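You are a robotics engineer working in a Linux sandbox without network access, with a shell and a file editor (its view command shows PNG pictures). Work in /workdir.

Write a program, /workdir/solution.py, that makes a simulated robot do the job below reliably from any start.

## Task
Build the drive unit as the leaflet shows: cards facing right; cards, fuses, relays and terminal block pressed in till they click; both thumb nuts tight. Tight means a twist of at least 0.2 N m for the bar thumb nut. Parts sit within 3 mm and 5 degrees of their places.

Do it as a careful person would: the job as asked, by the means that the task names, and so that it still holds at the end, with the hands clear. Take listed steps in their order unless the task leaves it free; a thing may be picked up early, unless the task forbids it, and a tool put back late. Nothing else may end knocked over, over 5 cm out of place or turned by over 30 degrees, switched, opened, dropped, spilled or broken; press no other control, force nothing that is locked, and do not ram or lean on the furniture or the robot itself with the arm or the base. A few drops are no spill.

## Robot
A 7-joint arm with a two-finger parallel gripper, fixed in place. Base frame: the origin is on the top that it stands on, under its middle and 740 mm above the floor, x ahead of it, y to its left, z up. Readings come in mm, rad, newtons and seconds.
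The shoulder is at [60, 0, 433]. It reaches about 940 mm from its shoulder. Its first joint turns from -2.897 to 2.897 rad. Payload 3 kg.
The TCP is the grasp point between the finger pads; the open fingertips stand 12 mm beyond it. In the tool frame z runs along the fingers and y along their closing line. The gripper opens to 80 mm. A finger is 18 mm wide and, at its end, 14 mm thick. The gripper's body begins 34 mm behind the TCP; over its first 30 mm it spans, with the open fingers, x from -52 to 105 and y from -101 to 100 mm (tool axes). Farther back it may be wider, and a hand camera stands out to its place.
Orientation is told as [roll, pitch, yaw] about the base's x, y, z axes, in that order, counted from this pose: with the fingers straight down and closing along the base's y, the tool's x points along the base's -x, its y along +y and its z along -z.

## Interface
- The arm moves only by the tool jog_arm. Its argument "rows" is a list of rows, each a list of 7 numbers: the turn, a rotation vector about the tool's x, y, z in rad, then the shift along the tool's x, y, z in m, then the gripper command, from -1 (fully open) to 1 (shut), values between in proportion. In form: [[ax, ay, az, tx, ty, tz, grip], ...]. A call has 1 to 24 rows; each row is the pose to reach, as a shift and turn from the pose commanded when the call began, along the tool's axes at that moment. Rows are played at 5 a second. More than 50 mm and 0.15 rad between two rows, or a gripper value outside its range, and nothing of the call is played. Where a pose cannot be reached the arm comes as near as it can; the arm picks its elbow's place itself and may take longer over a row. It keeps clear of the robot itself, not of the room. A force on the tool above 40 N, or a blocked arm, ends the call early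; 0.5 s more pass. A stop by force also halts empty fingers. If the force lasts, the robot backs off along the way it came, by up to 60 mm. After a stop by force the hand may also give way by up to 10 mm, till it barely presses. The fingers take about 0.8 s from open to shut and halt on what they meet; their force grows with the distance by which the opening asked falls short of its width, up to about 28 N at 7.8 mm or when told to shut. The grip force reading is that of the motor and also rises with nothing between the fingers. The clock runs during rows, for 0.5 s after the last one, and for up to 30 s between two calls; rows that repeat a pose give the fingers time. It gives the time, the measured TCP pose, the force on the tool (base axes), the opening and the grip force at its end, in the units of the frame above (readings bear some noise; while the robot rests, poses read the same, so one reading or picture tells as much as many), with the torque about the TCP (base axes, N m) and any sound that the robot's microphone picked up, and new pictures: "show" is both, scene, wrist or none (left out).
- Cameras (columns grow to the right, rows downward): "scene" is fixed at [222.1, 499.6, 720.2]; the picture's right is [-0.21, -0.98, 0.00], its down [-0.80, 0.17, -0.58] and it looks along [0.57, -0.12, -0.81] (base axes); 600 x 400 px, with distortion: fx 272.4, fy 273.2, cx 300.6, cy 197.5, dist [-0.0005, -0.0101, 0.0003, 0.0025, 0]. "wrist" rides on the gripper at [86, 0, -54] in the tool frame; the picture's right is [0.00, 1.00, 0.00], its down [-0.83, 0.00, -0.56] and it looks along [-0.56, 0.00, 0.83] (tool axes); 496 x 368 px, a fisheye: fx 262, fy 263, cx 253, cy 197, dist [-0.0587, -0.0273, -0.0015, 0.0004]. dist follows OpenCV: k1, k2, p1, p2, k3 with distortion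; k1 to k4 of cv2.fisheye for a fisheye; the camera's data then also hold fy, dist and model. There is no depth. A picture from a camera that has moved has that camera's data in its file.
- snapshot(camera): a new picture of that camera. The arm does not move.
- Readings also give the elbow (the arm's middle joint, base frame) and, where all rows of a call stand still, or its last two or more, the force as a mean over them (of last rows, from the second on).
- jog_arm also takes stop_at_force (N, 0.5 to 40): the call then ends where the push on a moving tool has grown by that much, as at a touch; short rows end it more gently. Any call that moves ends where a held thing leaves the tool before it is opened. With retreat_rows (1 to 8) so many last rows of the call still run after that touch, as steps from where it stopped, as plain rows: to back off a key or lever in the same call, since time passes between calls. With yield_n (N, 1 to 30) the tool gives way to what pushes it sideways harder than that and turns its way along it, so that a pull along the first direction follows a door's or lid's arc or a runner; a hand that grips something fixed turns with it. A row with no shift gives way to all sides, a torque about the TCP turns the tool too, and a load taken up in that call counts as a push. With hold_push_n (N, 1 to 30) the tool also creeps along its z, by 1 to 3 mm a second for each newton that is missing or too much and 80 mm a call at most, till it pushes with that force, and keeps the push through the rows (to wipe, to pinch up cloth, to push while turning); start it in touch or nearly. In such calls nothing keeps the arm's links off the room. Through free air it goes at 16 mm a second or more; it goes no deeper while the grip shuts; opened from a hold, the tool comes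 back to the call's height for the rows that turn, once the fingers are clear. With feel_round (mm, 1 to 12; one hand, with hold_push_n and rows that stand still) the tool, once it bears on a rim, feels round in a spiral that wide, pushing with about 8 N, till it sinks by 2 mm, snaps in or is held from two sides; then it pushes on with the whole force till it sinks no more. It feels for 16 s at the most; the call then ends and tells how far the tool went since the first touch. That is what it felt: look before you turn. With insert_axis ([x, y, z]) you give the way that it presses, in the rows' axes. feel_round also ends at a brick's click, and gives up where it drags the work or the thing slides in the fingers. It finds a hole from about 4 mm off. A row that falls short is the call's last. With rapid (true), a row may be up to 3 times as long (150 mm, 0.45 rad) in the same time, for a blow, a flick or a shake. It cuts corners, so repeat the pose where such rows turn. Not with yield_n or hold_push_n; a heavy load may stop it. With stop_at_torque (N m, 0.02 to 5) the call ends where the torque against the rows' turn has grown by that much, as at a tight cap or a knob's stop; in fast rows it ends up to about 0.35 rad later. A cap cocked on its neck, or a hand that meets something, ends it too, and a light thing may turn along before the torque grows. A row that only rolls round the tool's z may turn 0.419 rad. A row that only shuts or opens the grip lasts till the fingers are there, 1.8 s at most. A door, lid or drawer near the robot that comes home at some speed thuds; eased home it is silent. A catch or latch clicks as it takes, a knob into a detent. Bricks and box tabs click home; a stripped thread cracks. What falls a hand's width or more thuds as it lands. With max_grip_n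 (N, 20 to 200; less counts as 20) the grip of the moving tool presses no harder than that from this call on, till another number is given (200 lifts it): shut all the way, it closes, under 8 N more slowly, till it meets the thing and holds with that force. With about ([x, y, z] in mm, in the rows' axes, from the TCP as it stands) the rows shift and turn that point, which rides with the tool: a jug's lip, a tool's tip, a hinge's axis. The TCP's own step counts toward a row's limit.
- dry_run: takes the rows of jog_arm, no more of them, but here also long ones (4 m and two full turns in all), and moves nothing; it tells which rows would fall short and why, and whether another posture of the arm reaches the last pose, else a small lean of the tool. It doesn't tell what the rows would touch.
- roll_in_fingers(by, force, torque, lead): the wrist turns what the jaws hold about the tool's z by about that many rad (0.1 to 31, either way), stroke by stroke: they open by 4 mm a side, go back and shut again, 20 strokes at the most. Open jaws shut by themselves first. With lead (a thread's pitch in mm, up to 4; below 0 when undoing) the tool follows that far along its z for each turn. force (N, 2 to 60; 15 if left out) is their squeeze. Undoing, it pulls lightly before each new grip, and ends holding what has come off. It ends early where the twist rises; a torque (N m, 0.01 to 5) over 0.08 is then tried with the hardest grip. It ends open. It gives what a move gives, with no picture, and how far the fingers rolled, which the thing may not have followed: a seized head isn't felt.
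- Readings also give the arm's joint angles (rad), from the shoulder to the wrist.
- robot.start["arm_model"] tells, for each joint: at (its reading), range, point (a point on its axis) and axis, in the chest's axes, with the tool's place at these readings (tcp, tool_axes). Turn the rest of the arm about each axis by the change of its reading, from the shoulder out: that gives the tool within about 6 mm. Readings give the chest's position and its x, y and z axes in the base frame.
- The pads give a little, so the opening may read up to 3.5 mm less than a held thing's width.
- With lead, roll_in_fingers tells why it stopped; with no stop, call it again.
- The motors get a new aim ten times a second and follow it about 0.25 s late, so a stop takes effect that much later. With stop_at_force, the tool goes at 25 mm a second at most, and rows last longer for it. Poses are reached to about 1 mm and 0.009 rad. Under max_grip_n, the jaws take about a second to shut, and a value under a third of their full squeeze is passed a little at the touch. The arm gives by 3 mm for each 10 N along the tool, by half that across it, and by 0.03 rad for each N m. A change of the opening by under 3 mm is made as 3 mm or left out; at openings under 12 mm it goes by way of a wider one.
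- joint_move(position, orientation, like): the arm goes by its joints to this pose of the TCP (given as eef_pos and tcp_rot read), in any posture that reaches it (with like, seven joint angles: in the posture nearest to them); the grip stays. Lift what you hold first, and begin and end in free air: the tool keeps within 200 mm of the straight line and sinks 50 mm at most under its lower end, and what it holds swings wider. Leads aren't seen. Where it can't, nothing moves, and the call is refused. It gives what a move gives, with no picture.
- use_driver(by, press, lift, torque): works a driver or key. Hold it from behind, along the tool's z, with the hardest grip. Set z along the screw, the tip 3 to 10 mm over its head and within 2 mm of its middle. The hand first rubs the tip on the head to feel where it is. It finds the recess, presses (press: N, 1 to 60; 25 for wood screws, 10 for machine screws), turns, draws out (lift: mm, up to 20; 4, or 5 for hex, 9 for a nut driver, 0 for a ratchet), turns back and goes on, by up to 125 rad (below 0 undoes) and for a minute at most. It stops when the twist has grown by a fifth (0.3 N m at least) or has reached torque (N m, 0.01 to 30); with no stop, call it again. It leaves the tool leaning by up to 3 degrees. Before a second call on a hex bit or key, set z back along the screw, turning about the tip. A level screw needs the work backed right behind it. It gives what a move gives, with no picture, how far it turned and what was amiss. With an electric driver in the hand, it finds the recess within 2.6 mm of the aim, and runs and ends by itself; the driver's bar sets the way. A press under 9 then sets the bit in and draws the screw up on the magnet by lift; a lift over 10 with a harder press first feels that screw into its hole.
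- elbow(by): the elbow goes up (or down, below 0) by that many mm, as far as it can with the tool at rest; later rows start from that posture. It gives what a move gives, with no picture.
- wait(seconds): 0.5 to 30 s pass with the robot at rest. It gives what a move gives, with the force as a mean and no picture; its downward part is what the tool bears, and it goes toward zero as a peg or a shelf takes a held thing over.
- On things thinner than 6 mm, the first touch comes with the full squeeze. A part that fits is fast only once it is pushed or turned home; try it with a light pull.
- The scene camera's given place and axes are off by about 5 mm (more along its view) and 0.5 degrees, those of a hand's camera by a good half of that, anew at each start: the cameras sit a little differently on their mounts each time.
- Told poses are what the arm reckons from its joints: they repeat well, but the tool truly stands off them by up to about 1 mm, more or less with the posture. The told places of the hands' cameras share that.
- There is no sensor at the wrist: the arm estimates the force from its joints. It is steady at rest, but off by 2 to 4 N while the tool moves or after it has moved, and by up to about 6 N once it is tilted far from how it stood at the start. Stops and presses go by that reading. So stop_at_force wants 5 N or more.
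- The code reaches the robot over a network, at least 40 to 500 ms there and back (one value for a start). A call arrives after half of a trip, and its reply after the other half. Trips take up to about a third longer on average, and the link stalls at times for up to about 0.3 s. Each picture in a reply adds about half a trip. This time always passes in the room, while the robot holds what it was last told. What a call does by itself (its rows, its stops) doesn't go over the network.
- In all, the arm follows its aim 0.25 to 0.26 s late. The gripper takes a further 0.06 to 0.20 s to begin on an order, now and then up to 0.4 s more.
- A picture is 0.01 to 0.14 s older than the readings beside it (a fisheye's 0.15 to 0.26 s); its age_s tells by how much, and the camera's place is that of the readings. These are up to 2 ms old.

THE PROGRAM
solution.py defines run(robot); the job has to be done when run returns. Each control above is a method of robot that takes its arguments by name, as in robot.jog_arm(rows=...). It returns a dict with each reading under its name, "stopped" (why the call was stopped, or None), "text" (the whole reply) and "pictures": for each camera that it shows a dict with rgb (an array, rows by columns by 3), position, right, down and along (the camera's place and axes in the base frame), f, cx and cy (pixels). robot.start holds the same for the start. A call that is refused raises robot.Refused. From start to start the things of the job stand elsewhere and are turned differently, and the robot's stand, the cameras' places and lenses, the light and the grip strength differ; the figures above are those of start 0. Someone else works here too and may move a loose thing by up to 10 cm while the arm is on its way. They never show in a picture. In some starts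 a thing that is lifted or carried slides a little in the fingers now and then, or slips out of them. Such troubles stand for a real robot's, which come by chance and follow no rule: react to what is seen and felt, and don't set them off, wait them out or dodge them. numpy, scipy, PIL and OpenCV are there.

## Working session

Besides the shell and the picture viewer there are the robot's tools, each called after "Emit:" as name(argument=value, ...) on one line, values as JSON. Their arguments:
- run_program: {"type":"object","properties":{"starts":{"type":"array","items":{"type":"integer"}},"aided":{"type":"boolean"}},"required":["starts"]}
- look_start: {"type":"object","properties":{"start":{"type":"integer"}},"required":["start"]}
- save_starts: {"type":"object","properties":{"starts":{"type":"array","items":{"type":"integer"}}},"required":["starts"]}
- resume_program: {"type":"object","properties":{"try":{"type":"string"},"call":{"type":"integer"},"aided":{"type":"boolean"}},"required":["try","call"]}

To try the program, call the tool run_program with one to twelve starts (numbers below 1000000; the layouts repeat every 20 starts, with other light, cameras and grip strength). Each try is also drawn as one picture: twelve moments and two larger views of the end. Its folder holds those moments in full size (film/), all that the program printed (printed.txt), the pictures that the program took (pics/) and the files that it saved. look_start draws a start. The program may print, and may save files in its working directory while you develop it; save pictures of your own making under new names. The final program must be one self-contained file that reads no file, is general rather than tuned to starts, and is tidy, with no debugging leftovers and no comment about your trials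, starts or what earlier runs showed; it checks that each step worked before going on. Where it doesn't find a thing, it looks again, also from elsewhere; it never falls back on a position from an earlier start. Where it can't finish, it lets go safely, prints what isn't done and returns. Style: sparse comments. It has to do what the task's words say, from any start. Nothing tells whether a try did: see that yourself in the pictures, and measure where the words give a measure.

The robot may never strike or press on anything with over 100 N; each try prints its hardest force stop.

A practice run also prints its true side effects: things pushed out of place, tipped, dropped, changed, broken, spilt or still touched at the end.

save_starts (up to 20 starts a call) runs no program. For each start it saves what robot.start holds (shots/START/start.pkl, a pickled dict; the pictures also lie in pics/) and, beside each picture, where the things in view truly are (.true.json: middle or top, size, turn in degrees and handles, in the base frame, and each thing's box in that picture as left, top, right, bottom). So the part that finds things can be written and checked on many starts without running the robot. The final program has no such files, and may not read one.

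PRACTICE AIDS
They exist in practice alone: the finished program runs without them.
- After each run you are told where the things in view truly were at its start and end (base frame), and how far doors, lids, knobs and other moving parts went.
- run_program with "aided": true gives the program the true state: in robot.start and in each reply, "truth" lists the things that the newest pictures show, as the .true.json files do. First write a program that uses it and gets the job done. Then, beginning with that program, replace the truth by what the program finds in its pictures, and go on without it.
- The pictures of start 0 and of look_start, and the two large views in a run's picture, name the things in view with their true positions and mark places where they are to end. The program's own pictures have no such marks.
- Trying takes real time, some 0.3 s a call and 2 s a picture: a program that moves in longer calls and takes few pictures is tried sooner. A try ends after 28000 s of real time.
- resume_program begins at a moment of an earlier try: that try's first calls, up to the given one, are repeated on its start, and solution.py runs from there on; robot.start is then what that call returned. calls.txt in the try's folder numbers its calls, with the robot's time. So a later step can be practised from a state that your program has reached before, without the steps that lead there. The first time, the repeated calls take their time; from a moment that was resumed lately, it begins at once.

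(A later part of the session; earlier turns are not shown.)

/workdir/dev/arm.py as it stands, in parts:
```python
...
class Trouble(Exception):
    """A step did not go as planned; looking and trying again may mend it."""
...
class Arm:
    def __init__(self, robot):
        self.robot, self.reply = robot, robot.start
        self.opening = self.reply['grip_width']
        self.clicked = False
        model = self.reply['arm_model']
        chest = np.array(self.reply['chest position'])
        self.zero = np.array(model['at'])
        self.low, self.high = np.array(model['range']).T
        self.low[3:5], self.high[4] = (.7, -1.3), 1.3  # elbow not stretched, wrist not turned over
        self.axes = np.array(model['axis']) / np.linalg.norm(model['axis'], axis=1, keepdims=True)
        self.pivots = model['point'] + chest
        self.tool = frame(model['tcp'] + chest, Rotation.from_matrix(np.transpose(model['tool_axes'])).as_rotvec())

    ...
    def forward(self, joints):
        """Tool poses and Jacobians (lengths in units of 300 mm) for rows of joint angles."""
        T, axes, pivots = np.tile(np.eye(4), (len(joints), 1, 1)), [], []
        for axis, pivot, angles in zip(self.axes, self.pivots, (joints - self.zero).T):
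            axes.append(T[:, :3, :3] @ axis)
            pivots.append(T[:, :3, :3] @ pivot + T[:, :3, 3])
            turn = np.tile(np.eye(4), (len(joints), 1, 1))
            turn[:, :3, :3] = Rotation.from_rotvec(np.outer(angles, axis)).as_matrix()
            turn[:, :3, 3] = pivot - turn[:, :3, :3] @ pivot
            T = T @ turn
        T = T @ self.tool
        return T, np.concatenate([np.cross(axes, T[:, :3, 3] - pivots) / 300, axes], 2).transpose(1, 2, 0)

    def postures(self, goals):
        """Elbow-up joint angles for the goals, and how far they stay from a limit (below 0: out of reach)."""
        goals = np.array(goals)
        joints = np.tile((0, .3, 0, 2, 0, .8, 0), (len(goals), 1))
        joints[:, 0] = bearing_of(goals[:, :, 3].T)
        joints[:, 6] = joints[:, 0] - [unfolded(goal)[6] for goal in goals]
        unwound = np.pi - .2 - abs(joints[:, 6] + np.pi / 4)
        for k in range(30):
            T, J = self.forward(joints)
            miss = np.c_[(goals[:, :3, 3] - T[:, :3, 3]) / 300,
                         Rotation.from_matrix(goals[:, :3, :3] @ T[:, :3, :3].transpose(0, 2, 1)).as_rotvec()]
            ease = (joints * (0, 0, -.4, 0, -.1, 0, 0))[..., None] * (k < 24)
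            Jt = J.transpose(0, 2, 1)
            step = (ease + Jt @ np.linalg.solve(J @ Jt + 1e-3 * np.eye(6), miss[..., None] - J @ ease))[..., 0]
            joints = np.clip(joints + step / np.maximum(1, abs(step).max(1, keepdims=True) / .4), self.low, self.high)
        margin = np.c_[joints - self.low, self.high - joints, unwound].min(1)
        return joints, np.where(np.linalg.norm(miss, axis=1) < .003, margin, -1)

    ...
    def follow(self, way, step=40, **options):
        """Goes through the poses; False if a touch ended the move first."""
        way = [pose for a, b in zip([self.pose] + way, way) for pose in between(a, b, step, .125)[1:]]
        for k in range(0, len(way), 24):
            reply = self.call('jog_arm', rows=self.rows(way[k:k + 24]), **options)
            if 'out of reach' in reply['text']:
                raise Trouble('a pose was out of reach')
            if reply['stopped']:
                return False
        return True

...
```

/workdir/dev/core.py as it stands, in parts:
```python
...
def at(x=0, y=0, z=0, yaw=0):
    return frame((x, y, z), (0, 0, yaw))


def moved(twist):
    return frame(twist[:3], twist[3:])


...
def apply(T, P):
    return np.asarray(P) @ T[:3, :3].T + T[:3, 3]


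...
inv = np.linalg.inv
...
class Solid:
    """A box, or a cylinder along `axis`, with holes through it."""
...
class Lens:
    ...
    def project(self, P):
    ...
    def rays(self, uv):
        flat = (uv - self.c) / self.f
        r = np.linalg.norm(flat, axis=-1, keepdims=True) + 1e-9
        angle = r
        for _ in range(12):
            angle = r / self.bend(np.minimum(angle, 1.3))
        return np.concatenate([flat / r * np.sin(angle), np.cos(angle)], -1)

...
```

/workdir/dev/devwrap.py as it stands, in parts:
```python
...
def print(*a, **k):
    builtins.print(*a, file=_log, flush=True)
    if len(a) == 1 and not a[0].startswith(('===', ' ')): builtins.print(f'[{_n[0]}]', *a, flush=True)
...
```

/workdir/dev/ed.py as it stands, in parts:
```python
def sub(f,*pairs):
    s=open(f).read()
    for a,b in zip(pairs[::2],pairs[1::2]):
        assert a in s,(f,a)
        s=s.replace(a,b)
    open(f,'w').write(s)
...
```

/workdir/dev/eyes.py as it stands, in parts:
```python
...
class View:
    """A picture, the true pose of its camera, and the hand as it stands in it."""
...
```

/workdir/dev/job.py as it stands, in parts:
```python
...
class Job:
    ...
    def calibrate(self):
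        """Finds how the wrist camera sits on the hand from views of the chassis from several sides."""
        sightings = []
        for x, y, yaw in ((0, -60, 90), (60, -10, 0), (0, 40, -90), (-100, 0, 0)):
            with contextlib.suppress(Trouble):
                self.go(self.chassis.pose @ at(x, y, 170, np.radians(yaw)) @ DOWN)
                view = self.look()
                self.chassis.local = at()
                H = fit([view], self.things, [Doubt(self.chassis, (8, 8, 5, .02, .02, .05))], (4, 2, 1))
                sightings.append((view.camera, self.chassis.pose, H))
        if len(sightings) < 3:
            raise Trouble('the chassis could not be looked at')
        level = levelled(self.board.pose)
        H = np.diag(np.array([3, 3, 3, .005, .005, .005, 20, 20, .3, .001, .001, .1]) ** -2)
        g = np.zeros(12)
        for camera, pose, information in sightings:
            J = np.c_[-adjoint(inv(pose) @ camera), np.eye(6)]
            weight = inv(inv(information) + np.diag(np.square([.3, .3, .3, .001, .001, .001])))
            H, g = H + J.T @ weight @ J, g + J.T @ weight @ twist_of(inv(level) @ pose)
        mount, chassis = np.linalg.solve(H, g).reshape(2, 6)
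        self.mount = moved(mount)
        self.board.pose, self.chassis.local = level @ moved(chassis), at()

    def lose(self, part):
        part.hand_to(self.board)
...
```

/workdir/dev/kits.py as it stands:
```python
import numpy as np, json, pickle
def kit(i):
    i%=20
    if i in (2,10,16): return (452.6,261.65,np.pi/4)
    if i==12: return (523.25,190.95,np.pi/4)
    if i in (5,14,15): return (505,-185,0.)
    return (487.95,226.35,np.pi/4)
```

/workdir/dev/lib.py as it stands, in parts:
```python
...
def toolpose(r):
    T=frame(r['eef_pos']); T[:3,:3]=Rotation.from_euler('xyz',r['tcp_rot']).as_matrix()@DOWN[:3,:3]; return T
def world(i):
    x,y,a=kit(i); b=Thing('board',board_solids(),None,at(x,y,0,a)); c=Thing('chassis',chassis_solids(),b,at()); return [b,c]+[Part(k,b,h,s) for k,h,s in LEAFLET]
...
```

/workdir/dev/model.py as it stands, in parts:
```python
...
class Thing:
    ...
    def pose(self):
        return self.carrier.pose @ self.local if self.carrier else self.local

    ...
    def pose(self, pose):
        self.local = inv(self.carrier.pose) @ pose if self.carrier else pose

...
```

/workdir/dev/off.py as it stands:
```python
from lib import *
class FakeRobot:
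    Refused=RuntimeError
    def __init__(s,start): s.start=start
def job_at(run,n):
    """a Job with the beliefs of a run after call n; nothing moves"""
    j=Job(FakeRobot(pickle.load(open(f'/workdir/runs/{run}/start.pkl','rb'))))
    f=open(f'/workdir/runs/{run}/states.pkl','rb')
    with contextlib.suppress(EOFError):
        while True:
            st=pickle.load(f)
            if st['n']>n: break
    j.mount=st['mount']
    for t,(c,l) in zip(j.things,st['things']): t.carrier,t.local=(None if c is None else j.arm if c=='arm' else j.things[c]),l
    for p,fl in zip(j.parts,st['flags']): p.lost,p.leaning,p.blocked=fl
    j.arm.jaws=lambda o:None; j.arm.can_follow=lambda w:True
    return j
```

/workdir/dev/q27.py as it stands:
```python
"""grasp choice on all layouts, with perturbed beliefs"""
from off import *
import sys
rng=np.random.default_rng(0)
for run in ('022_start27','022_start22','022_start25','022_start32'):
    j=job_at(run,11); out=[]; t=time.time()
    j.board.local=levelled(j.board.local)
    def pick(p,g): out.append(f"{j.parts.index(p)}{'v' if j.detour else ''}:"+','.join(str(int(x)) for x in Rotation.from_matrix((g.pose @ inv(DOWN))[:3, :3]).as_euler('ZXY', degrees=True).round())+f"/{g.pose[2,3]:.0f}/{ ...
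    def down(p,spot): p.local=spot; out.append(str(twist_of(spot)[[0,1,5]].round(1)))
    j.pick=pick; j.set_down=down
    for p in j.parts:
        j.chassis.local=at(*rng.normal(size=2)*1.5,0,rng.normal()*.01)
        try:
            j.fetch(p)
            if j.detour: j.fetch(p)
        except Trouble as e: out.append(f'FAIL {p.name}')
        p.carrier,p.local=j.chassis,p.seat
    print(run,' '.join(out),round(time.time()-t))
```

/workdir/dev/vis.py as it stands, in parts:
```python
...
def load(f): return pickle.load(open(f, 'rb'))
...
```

```bash
cd /workdir/dev; export OMP_NUM_THREADS=1 OPENBLAS_NUM_THREADS=1; cat > q60.py <<'E'
from off import *
import glob
np.set_printoptions(suppress=True,precision=1,linewidth=200)
def chain(a,q):
    T=np.eye(4); P=[]
    for axis,pivot,ang in zip(a.axes,a.pivots,np.array(q)-a.zero):
        P.append(apply(T,pivot)); R=Rotation.from_rotvec(axis*ang).as_matrix(); t=np.eye(4); t[:3,:3]=R; t[:3,3]=pivot-R@pivot; T=T@t
    return np.array(P),T@a.tool
j=job_at('040_start92',468)
K=inv(j.chassis.pose)
for n in (468,470,501,503):
    d=load(f'/workdir/runs/040_start92/v{n:04d}.pkl'); q=d['r']['joint angles']; P,T=chain(j.arm,q)
    print(n,np.round(q,2),'elbow',apply(K,P[3]),'wrist',apply(K,P[5]),'flange',apply(K,P[6]),'tcp',apply(K,T[:3,3]),'tilt',np.degrees(np.arccos(-T[2,2])).round())
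    q2=j.arm.postures([T])[0][0]; P,_=chain(j.arm,q2); print('    model',q2.round(2),'elbow',apply(K,P[3]),'wrist',apply(K,P[5]))
for t in j.parts[7:13]: print(t.name,apply(K,t.centre),apply(t.pose,t.hull)[:,2].max())
print(j.chassis.pose[:3,3], apply(K,(0,0,0)))
# lowest wrist in each run
for run in sorted(glob.glob('/workdir/runs/040*'))+sorted(glob.glob('/workdir/runs/039*'))+sorted(glob.glob('/workdir/runs/030*'))[:3]:
    j=job_at(os.path.basename(run),11); out=[]
    for f in sorted(glob.glob(run+'/v*.pkl')):
        d=load(f); P,T=chain(j.arm,d['r']['joint angles']); out.append((P[5,2],int(f[-8:-4])))
    print(os.path.basename(run),[(round(z),n) for z,n in sorted(out)[:6]])
E
python3 q60.py 2>&1 | tail -45
```

```text
468 [ 1.7  0.9 -0.7  2.9  0.5 -0.4  2.1] elbow [-254.   379.1  590. ] wrist [-262.4  171.4  256.8] flange [-158.8  107.7  190.5] tcp [-142.7   46.1  113.4] tilt 41.0
    model [ 1.6  0.9 -0.6  2.8  0.7 -0.4  1.9] elbow [-246.3  366.1  595.1] wrist [-259.6  183.6  247.6]
470 [ 1.5  1.  -0.5  2.8  0.6 -0.5  2. ] elbow [-219.5  359.3  560. ] wrist [-265.   176.4  215.5] flange [-162.1  106.9  154.3] tcp [-145.4   45.7   76.9] tilt 40.0
    model [ 1.5  0.9 -0.5  2.8  0.7 -0.5  1.9] elbow [-213.2  347.4  563.7] wrist [-262.9  183.6  210.3]
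501 [ 1.6  0.8 -0.6  2.8  0.7 -0.4  1.8] elbow [-241.9  355.1  601.1] wrist [-260.   188.2  246.1] flange [-160.4  108.   193. ] tcp [-143.5   46.8  115.7] tilt 41.0
    model [ 1.6  0.8 -0.6  2.8  0.7 -0.4  1.9] elbow [-245.4  361.5  599.1] wrist [-261.8  183.8  249.3]
503 [ 1.5  1.  -0.5  2.8  0.7 -0.5  1.9] elbow [-212.2  347.1  562.2] wrist [-266.   182.3  209.8] flange [-162.8  107.6  155.2] tcp [-144.    46.3   78.5] tilt 41.0
    model [ 1.5  0.9 -0.4  2.8  0.7 -0.6  1.9] elbow [-210.3  343.2  563.3] wrist [-265.2  184.2  208.4]
processor card [-105.    18.    54.4] 90.19892927709955
axis card [-166.4   38.    23.7] 48.009459713622476
axis card [-311.4  -59.    40.9] 79.68259710573162
axis card [-313.    56.    43.6] 79.47411725371195
axis card [-259.4  -58.9   41.1] 79.52538948683092
axis card [-207.4  -58.8   41.3] 79.3681818679302
[523.6 189.   -0.9] [-504.3  235.7    2.8]
040_start80 [(225, 635), (225, 610), (247, 47), (248, 447), (249, 55), (250, 455)]
040_start82 [(225, 736), (226, 712), (234, 758), (261, 167), (262, 176), (262, 80)]
040_start83 [(248, 44), (254, 77), (258, 105), (259, 102), (261, 193), (261, 217)]
040_start85 [(240, 808), (243, 916), (243, 824), (246, 215), (247, 184), (248, 354)]
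040_start87 [(239, 666), (247, 664), (248, 79), (249, 71), (251, 694), (256, 657)]
040_start88 [(222, 777), (229, 756), (242, 41), (242, 754), (243, 156), (246, 742)]
040_start90 [(224, 787), (241, 829), (260, 135), (261, 725), (261, 59), (261, 60)]
040_start92 [(207, 503), (207, 721), (212, 470), (222, 215), (237, 164), (239, 686)]
039_start80 [(247, 44), (248, 52), (258, 50), (259, 507), (261, 139), (262, 171)]
039_start81 [(249, 498), (251, 42), (258, 50), (258, 70), (259, 75), (260, 157)]
039_start82 [(224, 727), (239, 751), (242, 616), (261, 154), (261, 74), (261, 691)]
039_start83 [(228, 192), (239, 203), (246, 201), (247, 50), (248, 58), (253, 146)]
039_start84 [(222, 674), (223, 704), (238, 59), (248, 110), (249, 118), (249, 57)]
039_start85 [(191, 596), (216, 594), (225, 694), (237, 581), (241, 445), (247, 604)]
039_start86 [(227, 855), (230, 865), (231, 863), (232, 50), (240, 882), (242, 41)]
039_start87 [(248, 48), (257, 80), (259, 202), (261, 193), (261, 177), (265, 107)]
039_start88 [(248, 69), (249, 94), (250, 103), (250, 42), (259, 190), (260, 101)]
039_start90 [(225, 826), (227, 1020), (230, 998), (230, 585), (232, 587), (233, 583)]
039_start92 [(247, 487), (249, 44), (252, 53), (260, 51), (261, 153), (261, 185)]
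039_start94 [(243, 563), (249, 561), (250, 93), (253, 101), (255, 49), (256, 584)]
030_start121 [(545, 9), (547, 7), (547, 12), (547, 5), (548, 3), (548, 15)]
030_start122 [(224, 531), (233, 606), (260, 156), (261, 496), (261, 52), (262, 148)]
030_start123 [(223, 540), (224, 468), (250, 45), (256, 53), (261, 433), (261, 128)]
```

```bash
cd /workdir; ls runs/040_start92/film | tr '\n' ' '; sed -n '465,472p;502,505p' runs/040_start92/calls.txt | cut -c1-200; grep -n "BEHIND_BOARD" dev/*.py | head -3
```

```text
00_0s.png 01_49s.png 02_98s.png 03_138s.png 04_230s.png 05_347s.png 06_549s.png 07_761s.png 08_956s.png 09_1125s.png 10_1427s.png 11_1635s.png 465 957.5 s jog_arm
466 963.5 s jog_arm
467 965.1 s jog_arm
468 966.2 s jog_arm
469 971.8 s jog_arm
470 972.8 s jog_arm
471 976.2 s jog_arm
472 977.2 s jog_arm
502 1066.6 s jog_arm
503 1067.6 s jog_arm
504 1073.6 s jog_arm
505 1074.6 s jog_arm
dev/b2.py:12:    e=Evidence(v,O+[Thing('l',BEHIND_BOARD,T[0],at())])
dev/b9.py:11:        fit([v],O,[Doubt(T[0],SHIFTED),Doubt(T[1],SHIFTED)],(2,)); ev.append(Evidence(v,O+[Thing('l',BEHIND_BOARD,T[0],at())]))
dev/job.py:16:        self.leaflet = Thing('leaflet', BEHIND_BOARD, self.board, at())
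```

View /workdir/runs/040_start92/film.png

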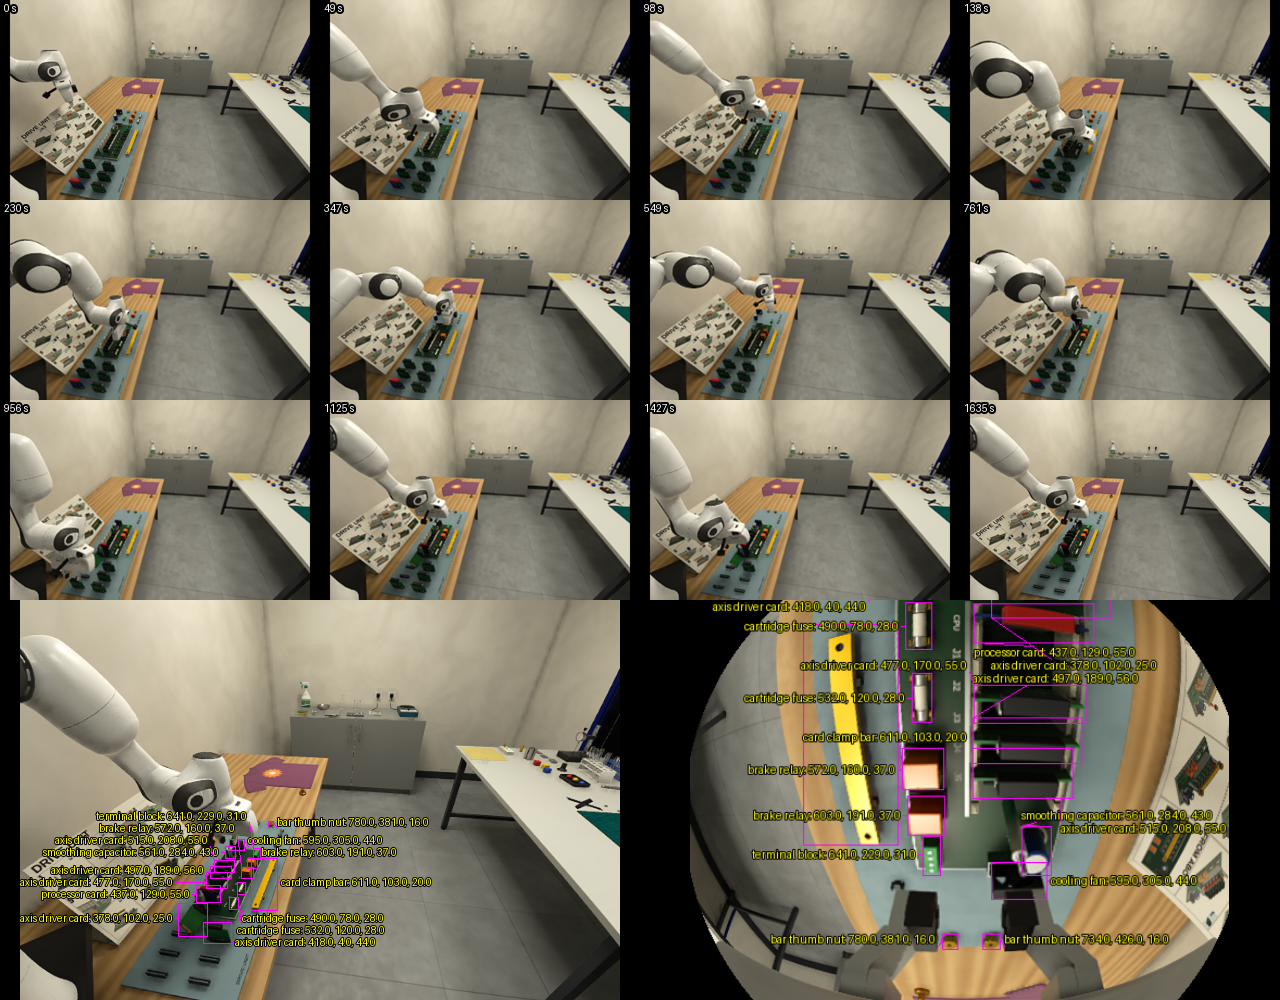

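View /workdir/runs/040_start92/film/10_1427s.png

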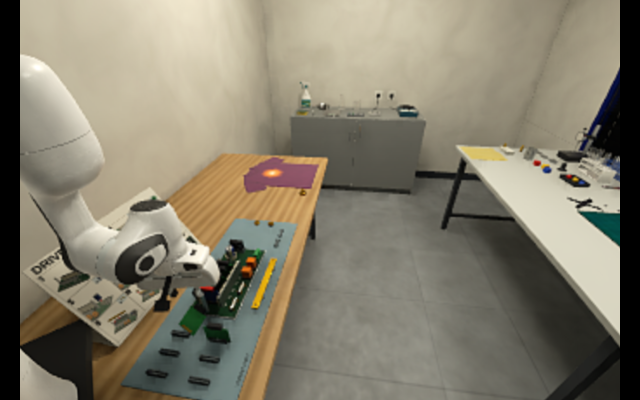

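```bash
cd /workdir; grep -n -A3 "^BEHIND_BOARD" dev/model.py; grep -n -B1 -A14 "^def board_solids" dev/model.py; grep -n "^def box\|^def block\|^class Solid" -A12 dev/core.py | head -50; cat start0/pics/000_scene.true.json 2>/dev/null | head -c 600; ls start0/pics shots/200 shots/200/pics
```

```text
115:BEHIND_BOARD = [Solid((-260, 260), (156 + z / 2, 420), (0, z + 10), 'mask') for z in range(0, 270, 10)]
116-
117-
118-# How far (mm, rad) a resting thing may be from where it is thought to be.
13-
14:def board_solids():
15-    solids = [block(0, -12, 699, 299, (0, FLOOR), 'board')]
16-    solids += [block(x, -124, 8.8, 28.8, (FLOOR, 16), 'grey') for x in (-60, 60)]
17-    for x in (200, 265):
18-        solids += [block(x, -107, 43.6, 8, (FLOOR, 15.8), 'grey')]
19-        solids += [block(x + 16 * i, -107 + 6.35 * j, 4.9, 3.5, (FLOOR, 20.6), 'grey') for i in SIDES for j in SIDES]
20-    return solids + [block(x + 3.35 * i, y, 4.1, 52, (FLOOR, 21.7), 'grey') for x, y in HOLDERS for i in SIDES]
21-
22-
23-def chassis_solids():
24-    solids = [block(0, 0, 295.7, 155.5, (11.6, 15.6), 'steel'), block(0, 0, 287.8, 149.8, (15.6, DECK), 'deck')]
25-    solids += [block(-37.5, 18 + 39 * j, 159, 3.3, (DECK, 63.8), 'steel') for j in SIDES]
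26-    ends = [-115.7] + [x + 1.25 * i for x in SLOTS for i in SIDES] + [40.7]
27-    solids += [Solid(ends[k:k + 2], span(18 + 32.7 * j, 5.7), (DECK, 61.6), 'beige')
28-               for k in range(0, 14, 2) for j in SIDES]
62:class Solid:
63-    """A box, or a cylinder along `axis`, with holes through it."""
64-
65-    def __init__(self, x, y, z, paint=None, holes=(), axis=None):
66-        self.lo, self.hi = np.array([x, y, z], np.float32).T
67-        self.axis, self.holes, self.paint = axis, holes, paint
68-        ticks = [np.linspace(a, b, 2 + int((b - a) / 25)) for a, b in zip(self.lo, self.hi)]
69-        self.hull = np.stack(np.meshgrid(*ticks), -1).reshape(-1, 3)
70-
71-    def contains(self, points):
72-        unit = (2 * points - self.lo - self.hi) / (self.hi - self.lo)
73-        inside = abs(unit).max(1) < 1
74-        return inside if self.axis is None else inside & (np.linalg.norm(np.delete(unit, self.axis, 1), axis=1) < 1)
--
108:def block(x, y, sx, sy, z, paint=None, holes=()):
109-    return Solid(span(x, sx), span(y, sy), z, paint, holes)
110-
111-
112-def disc(x, y, diameter, z, paint=None, holes=()):
113-    return Solid(span(x, diameter), span(y, diameter), z, paint, holes, axis=2)
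114-
115-
116-def pocket(x, y, sx, sy, wall, z, paint):
117-    return block(x, y, sx + 2 * wall, sy + 2 * wall, z, paint, [block(x, y, sx, sy, z)])
118-
119-
120-# ---------------------------------------------------------------- cameras
shots/200:
pics
start.pkl

shots/200/pics:
000_scene.json
000_scene.png
000_scene.true.json
000_wrist.json
000_wrist.png
000_wrist.true.json

start0/pics:
000_scene.json
000_scene.png
000_wrist.json
000_wrist.png
```

```bash
cd /workdir/dev; export OMP_NUM_THREADS=1 OPENBLAS_NUM_THREADS=1; cat lib.py | head -40; sed -n 120,200p core.py
```

```text
import os,pickle,time
D=os.path.dirname(os.path.abspath(__file__))
from scipy.linalg import block_diag
DEBUG=print
for f in ('core','model','eyes','arm','plan','job'):
    if os.path.exists(f'{D}/{f}.py'): exec(compile(open(f'{D}/{f}.py').read(),f'{f}.py','exec'))
from vis import load,save,gam
from kits import kit
np.set_printoptions(suppress=True,precision=2,linewidth=200); U=np.array([1,1,1,1e3,1e3,1e3])
def toolpose(r):
    T=frame(r['eef_pos']); T[:3,:3]=Rotation.from_euler('xyz',r['tcp_rot']).as_matrix()@DOWN[:3,:3]; return T
def world(i):
    x,y,a=kit(i); b=Thing('board',board_solids(),None,at(x,y,0,a)); c=Thing('chassis',chassis_solids(),b,at()); return [b,c]+[Part(k,b,h,s) for k,h,s in LEAFLET]
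L0={}
def view(f,mount=np.eye(4)):
    d=load(f); l=L0.setdefault(d['pic']['f'],Lens(d['pic'])); return View(d['pic'],l,mount,Thing('hand',hand_mask(d['r']['grip_width']),None,toolpose(d['r'])))
def show(v,things,z=3,box=(0,0,496,368),plain=False):
    box=np.clip(np.array(box).astype(int),0,v.lens.shape[::-1]*2); dep,lab,_=render(v.lens,v.bodies(things),1,box)
    im=cv2.resize(gam(v.rgb[box[1]:box[3],box[0]:box[2]],.7),None,fx=z,fy=z,interpolation=cv2.INTER_CUBIC)
    if plain: return im
    for ax in (0,1):
        vv,u=np.nonzero(np.diff(lab,axis=1-ax)); k=(u+vv)%2==0; u,vv=u[k],vv[k]
        im[np.clip(((vv+.5+.5*ax)*z/2).astype(int),0,im.shape[0]-1),np.clip(((u+.5+.5*(1-ax))*z/2).astype(int),0,im.shape[1]-1)]=(255,0,255)
    return im
def rec(f):
    """view and things as the run believed them when the picture was taken"""
    d=load(f); st=d['state']; v=view(f,st['mount']); T=world(0)
    for t,(c,l) in zip(T,st['things']): t.carrier,t.local=(v.hand if c=='arm' else None if c is None else T[c]),l
    return v,T
def around(v,p,w=80,h=80):
    c=v.lens.project(apply(inv(v.camera)@p.pose,p.hull.mean(0))); c=np.clip(c,(w,h),(496-w,368-h)); return np.r_[c-(w,h),c+(w,h)].round()
# ---------------------------------------------------------------- cameras

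class Lens:
    def __init__(self, picture):
        self.f = np.array([picture['f'], picture.get('fy', picture['f'])])
        self.c = np.array([picture['cx'], picture['cy']])
        self.k = np.r_[picture.get('dist', ()), np.zeros(5)]
        self.fisheye = picture.get('model') == 'fisheye'
        self.shape = picture['rgb'].shape[:2]

    def bend(self, angle):
        s, k = angle * angle, self.k
        return 1 + s * (k[0] + s * (k[1] + s * (k[2] + s * k[3])))

    def project(self, P):
        xy, z, k = P[..., :2], P[..., 2:], self.k
        r = np.linalg.norm(xy, axis=-1, keepdims=True) + 1e-9
        if self.fisheye:
            angle = np.arctan2(r, z)
            flat = xy / r * angle * self.bend(np.minimum(angle, 1.3))
        else:
            xy = xy / np.maximum(z, r / 2.5)
            s = (xy * xy).sum(-1, keepdims=True)
            flat = xy * (1 + s * (k[0] + s * (k[1] + s * k[4])) + 2 * xy @ k[[3, 2], None]) + s * k[[3, 2]]
        return flat * self.f + self.c

    def rays(self, uv):
        flat = (uv - self.c) / self.f
        r = np.linalg.norm(flat, axis=-1, keepdims=True) + 1e-9
        angle = r
        for _ in range(12):
            angle = r / self.bend(np.minimum(angle, 1.3))
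        return np.concatenate([flat / r * np.sin(angle), np.cos(angle)], -1)

    @functools.lru_cache(None)
    def grid(self, scale):
        """Four rays for each pixel of the picture shrunk by `scale`, on a turned grid."""
        v, u = np.mgrid[:self.shape[0] // scale * 2, :self.shape[1] // scale * 2]
        uv = np.stack([u + v % 2 / 2 - .25, v - u % 2 / 2 + .25], -1)
        rays = self.rays((uv + .5) * scale / 2 - .5)
        return np.ascontiguousarray(np.moveaxis(rays, -1, 0), np.float32)


def render(lens, bodies, scale, window):
    """Range and face number along each ray; bodies are (solids, pose in the camera's frame)."""
    rays = lens.grid(scale)[:, window[1] * 2:window[3] * 2, window[0] * 2:window[2] * 2]
    depth = np.full(rays.shape[1:], 1e4, np.float32)
    label = np.zeros(rays.shape[1:], np.int32)
    number = 0
    for solids, pose in bodies:
        eye, back = inv(pose)[:3, 3].astype(np.float32), pose[:3, :3].T.astype(np.float32)
        for solid in solids:
            number += 1
            uv = (lens.project(apply(pose, solid.hull)) / scale - window[:2]) * 2
            u0, v0 = np.maximum(uv.min(0) - 6, 0).astype(int)
            u1, v1 = np.minimum(uv.max(0) + 8, depth.shape[::-1]).astype(int)
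            if u1 <= u0 or v1 <= v0:
                continue
            part = np.s_[v0:v1, u0:u1]
            with np.errstate(all='ignore'):
                far, face = solid.hit(eye, np.tensordot(back, rays[:, v0:v1, u0:u1], 1))
            nearer = far < depth[part]
            np.copyto(depth[part], far, where=nearer)
            np.copyto(label[part], face + 8 * number, where=nearer)
    return depth, label, rays


class Match:
    """A window of a picture, explained by the faces of bodies.

    Each face takes whatever smooth colour fits best, so only the outlines count.
    """

    def __init__(self, lens, rgb, bodies, scale, window):
        self.lens, self.scale = lens, scale
        height, width = (n // scale for n in lens.shape)
        left, top = np.clip(window[:2] // scale, 0, (width - 4, height - 4)).astype(int)
        right, bottom = np.clip(window[2:] // scale, (left + 4, top + 4), (width, height)).astype(int)
        image = cv2.GaussianBlur(rgb.astype(np.float32), (0, 0), .55 * scale)
        image = cv2.resize(image[:height * scale, :width * scale], (width, height), interpolation=cv2.INTER_AREA)
        self.image = image[top:bottom, left:right]
```

View /workdir/shots/212/pics/000_scene.png

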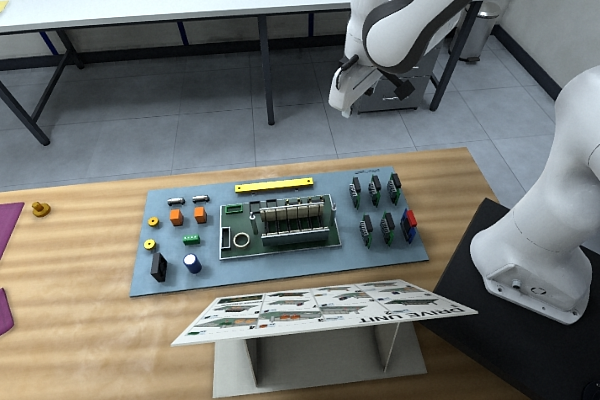

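```bash
cd /workdir/dev; export OMP_NUM_THREADS=1 OPENBLAS_NUM_THREADS=1; cat > q61.py <<'E'
from off import *
from scipy.optimize import least_squares
s=pickle.load(open('/workdir/shots/212/start.pkl','rb')); p=s['pictures']['scene']; L=Lens(p); v=View(p,L); B=world(12)[0].pose
def proj(P): return L.project(apply(inv(v.camera)@B,np.array(P,float)))
for uv in (((171,345),(479,312)),((217,297),(398,279))):
    r=least_squares(lambda a:(proj([(a[0],a[1],a[2]),(-a[0],a[1],a[2])])-uv).ravel(),(250,280,200)); print(r.x,r.fun)
    r=least_squares(lambda a:(proj([(a[0]+a[3],a[1],a[2]),(-a[0]+a[3],a[1],a[2])])-uv).ravel(),(250,280,200,0)); print(r.x,r.fun)
print(proj([(260,156,0),(-260,156,0),(260,286,270),(-260,286,270)]))
E
python3 q61.py
```

```text
[ 14.77 423.62 687.97] [ 0.55  4.15 -0.61 -4.44]
[ 781.63   44.91 -979.85 -194.56] [ 0.55  4.15 -0.61 -4.44]
[ 14.75 412.8  669.02] [ 0.29  2.32 -0.31 -2.42]
[201.32 183.78  22.97 -47.4 ] [ 0.29  2.32 -0.31 -2.42]
[[172.23 296.35]
 [396.4  268.53]
 [ 97.84 324.98]
 [468.15 277.63]]
```

```bash
cd /workdir/dev; export OMP_NUM_THREADS=1 OPENBLAS_NUM_THREADS=1; cat >> q61.py <<'E'
cam=inv(B)@v.camera; print('cam',cam[:3,3])
for uv in ((171,345),(479,312),(217,297),(398,279)):
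    d=cam[:3,:3]@L.rays(np.array(uv,float))
    print(uv,[ (cam[:3,3]+d*(z-cam[2,3])/d[2]).round().tolist() for z in (0,30,260,300,340,380)])
E
python3 q61.py | tail -5
```

```text
cam [  3.75 430.91 720.1 ]
(171, 345) [[285.0, 294.0, 0.0], [273.0, 300.0, 30.0], [183.0, 344.0, 260.0], [168.0, 351.0, 300.0], [152.0, 359.0, 340.0], [136.0, 366.0, 380.0]]
(479, 312) [[-457.0, 325.0, 0.0], [-437.0, 330.0, 30.0], [-290.0, 363.0, 260.0], [-265.0, 369.0, 300.0], [-239.0, 375.0, 340.0], [-214.0, 381.0, 380.0]]
(217, 297) [[169.0, 182.0, 0.0], [163.0, 192.0, 30.0], [110.0, 272.0, 260.0], [100.0, 285.0, 300.0], [91.0, 299.0, 340.0], [82.0, 313.0, 380.0]]
(398, 279) [[-265.0, 194.0, 0.0], [-254.0, 204.0, 30.0], [-168.0, 279.0, 260.0], [-153.0, 293.0, 300.0], [-138.0, 306.0, 340.0], [-123.0, 319.0, 380.0]]
```

View /workdir/shots/205/pics/000_scene.png

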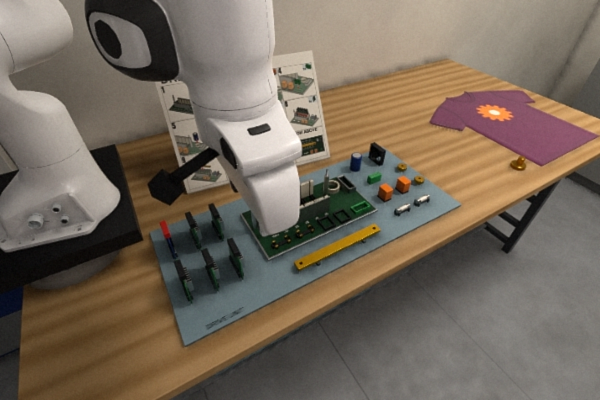

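```bash
cd /workdir/dev; export OMP_NUM_THREADS=1 OPENBLAS_NUM_THREADS=1; cat > q62.py <<'E'
from off import *
import glob
np.set_printoptions(suppress=True,precision=1,linewidth=200)
s=pickle.load(open('/workdir/shots/205/start.pkl','rb')); p=s['pictures']['scene']; L=Lens(p); v=View(p,L); B=world(5)[0].pose
cam=inv(B)@v.camera
for uv,zs in (((312,51),(280,300,320)),((187,193),(0,)),((331,159),(0,))):
    d=cam[:3,:3]@L.rays(np.array(uv,float)); print(uv,[ (cam[:3,3]+d*(z-cam[2,3])/d[2]).round().tolist() for z in zs])
def chain(a,q):
    T=np.eye(4); P=[];A=[]
    for axis,pivot,ang in zip(a.axes,a.pivots,np.array(q)-a.zero):
        P.append(apply(T,pivot)); A.append(T[:3,:3]@axis); R=Rotation.from_rotvec(axis*ang).as_matrix(); t=np.eye(4); t[:3,:3]=R; t[:3,3]=pivot-R@pivot; T=T@t
    return np.array(P),np.array(A),T@a.tool
sheet=np.array([(x,188+.577*z,z) for x in range(-270,271,10) for z in range(0,301,10)])
def gap(j,q):
    P,A,T=chain(j.arm,q); pts=apply(inv(j.board.pose),P[5]-np.linspace(0,380,10)[:,None]*A[4])
    return np.linalg.norm(pts[:,None]-sheet,axis=2).min()
for run in sorted(glob.glob('/workdir/runs/040*'))+sorted(glob.glob('/workdir/runs/039*'))+sorted(glob.glob('/workdir/runs/030*'))[1:]:
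    j=job_at(os.path.basename(run),11); out=[]
    for f in sorted(glob.glob(run+'/v*.pkl')):
        d=load(f); out.append((gap(j,d['r']['joint angles']),int(f[-8:-4]),d['who'][-2][:4]))
    print(os.path.basename(run),' '.join(f'{z:.0f}@{n}{w}' for z,n,w in sorted(out)[:7]))
E
python3 q62.py
```

```text
(312, 51) [[225.0, 349.0, 280.0], [189.0, 291.0, 300.0], [153.0, 233.0, 320.0]]
(187, 193) [[-236.0, 241.0, 0.0]]
(331, 159) [[189.0, 172.0, 0.0]]
040_start80 231@224pick 238@187pick 250@222pick 257@185pick 258@303look 259@643alig 268@9cali
040_start82 86@583look 159@661look 161@643look 216@633look 216@284look 221@352look 222@636look
040_start83 231@334pick 235@483look 240@299pick 249@332pick 258@431pick 260@297pick 262@507look
040_start85 163@182alig 164@352alig 164@916alig 166@184alig 167@354alig 172@914alig 172@188alig
040_start87 228@226pick 230@188pick 248@224pick 248@186pick 262@623alig 263@9cali 267@196alig
040_start88 181@85look 200@382look 212@389look 228@305pick 228@269pick 241@402look 246@303pick
040_start90 221@410look 223@186pick 237@407look 244@235pick 244@184pick 245@442look 246@455look
040_start92 100@470pick 101@503pick 101@721pick 110@686pick 112@695pick 114@501pick 118@719pick
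039_start80 209@559look 210@516look 211@326look 230@251pick 235@193pick 240@217pick 249@249pick
039_start81 157@304look 202@679look 213@177pick 230@702look 233@175pick 237@232pick 237@280look
039_start82 195@336look 207@250look 222@333look 223@173pick 228@542look 230@388look 232@310look
039_start83 192@109alig 200@107alig 208@239pick 223@546look 228@237pick 240@321pick 245@352pick
039_start84 229@277pick 236@244pick 244@336pick 248@275pick 253@242pick 260@9cali 262@612alig
039_start85 227@167pick 237@289look 238@201pick 242@564look 245@165pick 259@199pick 260@139pick
039_start86 213@443look 215@207pick 217@452pick 226@450pick 234@241pick 237@446look 237@205pick
039_start87 229@259pick 236@226pick 241@385look 242@360look 248@257pick 254@224pick 264@9cali
039_start88 229@210pick 244@257pick 248@208pick 263@255pick 263@234alig 267@249chec 267@9cali
039_start90 222@163pick 231@411look 241@377look 242@161pick 243@401look 244@193pick 254@408look
039_start92 234@207pick 241@237pick 252@205pick 258@9cali 259@235pick 265@153pick 266@381pick
039_start94 225@285pick 226@253pick 228@228pick 244@283pick 244@251pick 245@244look 247@226pick
030_start122 233@211pick 235@177pick 253@209pick 255@175pick 257@606pick 264@9cali 267@539alig
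030_start123 219@158pick 220@191pick 239@189pick 240@156pick 245@540pick 254@128pick 257@166alig
030_start124 229@295pick 242@326pick 247@293pick 262@9cali 263@324pick 267@303alig 267@267pick
030_start125 220@155pick 237@185pick 239@153pick 241@474alig 247@472alig 251@545pick 257@9cali
030_start126 228@155pick 242@187pick 246@544pick 247@153pick 263@185pick 264@127pick 265@542pick
030_start127 229@197pick 229@161pick 247@195pick 248@159pick 254@546pick 262@9cali 266@480alig
030_start128 227@168pick 241@200pick 245@166pick 254@550pick 261@198pick 264@13cali 264@176alig
030_start129 227@189pick 233@156pick 243@564pick 248@187pick 253@154pick 264@562pick 267@9cali
030_start130 232@185pick 239@153pick 250@183pick 257@586pick 258@151pick 269@9cali 271@127pick
```

```bash
cd /workdir/dev; export OMP_NUM_THREADS=1 OPENBLAS_NUM_THREADS=1; for f in core model eyes arm plan job; do cp $f.py old/${f}_040.py; done; cat ed.py; python3 - <<'E'
from ed import *
sub('model.py',"BEHIND_BOARD = [Solid((-260, 260), (156 + z / 2, 420), (0, z + 10), 'mask') for z in range(0, 270, 10)]\n",
"BEHIND_BOARD = [Solid((-260, 260), (156 + z / 2, 420), (0, z + 10), 'mask') for z in range(0, 270, 10)]\nLEAFLET_STAND = np.array([(x, 188 + .58 * z, z) for x in range(-270, 271, 45) for z in range(0, 301, 50)])\n")
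sub('arm.py',"        self.clicked = False\n        model","        self.clicked = False\n        self.obstacle = np.empty((0, 3))\n        model")
sub('arm.py','"""Tool poses and Jacobians (lengths in units of 300 mm) for rows of joint angles."""','"""Tool poses, Jacobians (lengths in units of 300 mm) and points along the forearm for rows of joint angles."""')
sub('arm.py',"        return T, np.concatenate([np.cross(axes, T[:, :3, 3] - pivots) / 300, axes], 2).transpose(1, 2, 0)\n",
"        forearm = np.linspace(pivots[4], pivots[4] - 380 * axes[4], 6)\n        return T, np.concatenate([np.cross(axes, T[:, :3, 3] - pivots) / 300, axes], 2).transpose(1, 2, 0), forearm\n")
sub('arm.py',"            T, J = self.forward(joints)","            T, J, forearm = self.forward(joints)")
sub('arm.py',"(below 0: out of reach)","(below 0: no reach or room)")
sub('arm.py',"        return joints, np.where(np.linalg.norm(miss, axis=1) < .003, margin, -1)",
"        clear = (np.linalg.norm(forearm[:, :, None] - self.obstacle, axis=3) > 160).all((0, 2))\n        return joints, np.where(clear & (np.linalg.norm(miss, axis=1) < .003), margin, -1)")
sub('arm.py',"                raise Trouble('a pose was out of reach')\n","                raise Trouble('a pose was out of reach')\n            if 'leant on' in reply['text']:\n                raise Trouble('the arm touched something')\n")
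sub('job.py',"        self.board.pose, self.chassis.local = level @ moved(chassis), at()\n","        self.board.pose, self.chassis.local = level @ moved(chassis), at()\n        self.arm.obstacle = apply(self.board.pose, LEAFLET_STAND)\n")
sub('off.py',"    j.arm.jaws=lambda","    j.arm.obstacle=apply(j.board.pose,LEAFLET_STAND)\n    j.arm.jaws=lambda")
E
grep -n "forward(" *.py | grep -v "^q" | cut -c1-120
cat > q63.py <<'E'
from off import *
for run,ns in (('040_start92',(468,470,501,503,686)),('040_start82',(583,661,643)),('040_start85',(182,352))):
    j=job_at(run,11)
    for n in ns:
        d=load(f'/workdir/runs/{run}/v{n:04d}.pkl'); q=np.array(d['r']['joint angles']); P=toolpose(d['r'])
        qq,m=j.arm.postures([P]); g=lambda q:np.linalg.norm(j.arm.forward(q)[2][:,:,None]-j.arm.obstacle,axis=3).min().round()
        print(run,n,q.round(1),qq[0].round(1),m.round(2),g(q[None]),g(qq))
E
python3 q63.py; (time python3 q27.py) 2>&1 | tail -8
```

```text
def sub(f,*pairs):
    s=open(f).read()
    for a,b in zip(pairs[::2],pairs[1::2]):
        assert a in s,(f,a)
        s=s.replace(a,b)
    open(f,'w').write(s)
def cut(f,a,b,new):
    s=open(f).read(); i=s.index(a); j=s.index(b,i) if b else len(s); open(f,'w').write(s[:i]+new+s[j:])
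arm.py:84:    def forward(self, joints):
arm.py:106:            T, J, forearm = self.forward(joints)
040_start92 468 [ 1.7  0.9 -0.7  2.9  0.5 -0.4  2.1] [ 1.7  0.9 -0.6  2.8  0.7 -0.4  1.9] [-1.] 118.0 113.0
040_start92 470 [ 1.5  1.  -0.5  2.8  0.6 -0.5  2. ] [ 1.5  1.  -0.5  2.8  0.7 -0.5  1.9] [-1.] 105.0 104.0
040_start92 501 [ 1.6  0.8 -0.6  2.8  0.7 -0.4  1.8] [ 1.6  0.8 -0.6  2.8  0.7 -0.4  1.9] [-1.] 115.0 116.0
040_start92 503 [ 1.5  1.  -0.5  2.8  0.7 -0.5  1.9] [ 1.5  1.  -0.4  2.8  0.7 -0.5  1.9] [-1.] 105.0 102.0
040_start92 686 [ 1.5  0.8 -0.5  2.8  0.8 -0.5  1.7] [ 1.6  0.8 -0.6  2.8  0.7 -0.4  1.9] [-1.] 113.0 124.0
040_start82 583 [ 0.9  0.5  0.9  2.7 -1.3  0.4 -2.3] [ 2.2  0.2 -0.   2.9 -0.   0.1 -3.2] [-1.] 86.0 154.0
040_start82 661 [ 2.1 -0.1 -0.2  2.9 -0.1  0.4 -1.9] [ 1.9 -0.1 -0.   2.9  0.   0.4 -1.9] [0.17] 159.0 160.0
040_start82 643 [ 2.  -0.1 -0.1  2.9 -0.   0.4 -1.9] [ 1.9 -0.1  0.   2.9 -0.   0.4 -1.9] [0.17] 161.0 161.0
040_start85 182 [ 0.1  0.8 -0.2  2.  -0.9  0.5 -0.7] [ 0.2  0.8 -0.3  2.  -0.8  0.5 -0.8] [0.46] 166.0 163.0
040_start85 352 [ 0.1  0.8 -0.2  2.  -0.9  0.5 -0.7] [ 0.2  0.8 -0.3  2.  -0.8  0.5 -0.8] [0.47] 167.0 163.0
022_start27 0:0,8,0/17/10/6 1:0,8,-10/17/10/6 2:90,0,0/30/10/6 3:90,0,0/36/10/6 4:0,0,0/24/10/6 5:30,0,0/41/10/6 6:180,0,0/43/10/6 7:0,0,36/74/10/6 8:0,0,36/74/10/6 9:0,0,30/74/10/6 10:0,0,22/75/10/6 11:0,0,10/75/10/6 12:0,0,10/75/10/6 13:0,0,0/14/10/6 14:0,0,-15/16/10/6 15:0,0,-15/16/10/6 55
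022_start22 0:0,8,0/15/10/6 1:0,8,0/15/10/6 2:90,0,0/30/10/6 3:90,0,0/36/10/6 4:0,0,0/24/10/6 5:60,0,0/41/10/6 6:180,0,0/43/10/6 7:0,0,36/74/10/6 8:0,0,36/74/10/6 9:0,0,30/74/10/6 10:0,0,22/75/10/6 11:0,0,10/75/10/6 12:0,0,22/75/10/6 13:0,0,0/14/10/6 14:150,0,15/16/10/6 15:0,0,-10/16/10/6 19
022_start25 0:0,8,0/17/10/6 1:0,8,-10/17/10/6 2:90,0,0/30/10/6 3:90,0,0/36/10/6 4:0,0,0/24/10/6 5:60,0,0/41/10/6 6:180,0,0/43/10/6 7:0,0,30/74/10/6 8:0,0,30/74/10/6 9:0,0,5/75/10/6 10:0,0,15/75/10/6 11:0,0,10/75/10/6 12:0,0,10/75/10/6 13:0,0,0/14/10/6 14:150,0,15/16/10/6 15:0,0,-10/16/10/6 19
022_start32 0:0,8,0/17/10/6 1:0,8,-10/17/10/6 2:90,0,0/30/10/6 3:90,0,0/36/10/6 4:0,0,0/24/10/6 5:30,0,0/41/10/6 6:180,0,0/43/10/6 7:0,0,30/74/10/6 8:0,0,30/74/10/6 9:0,0,30/74/10/6 10:0,0,15/75/10/6 11:0,0,10/75/10/6 12:0,0,5/75/10/6 13:0,2,0/15/10/6 14:-30,0,-15/16/10/6 15:0,0,-15/16/10/6 19

real	1m52.752s
user	1m49.242s
sys	0m2.802s
```

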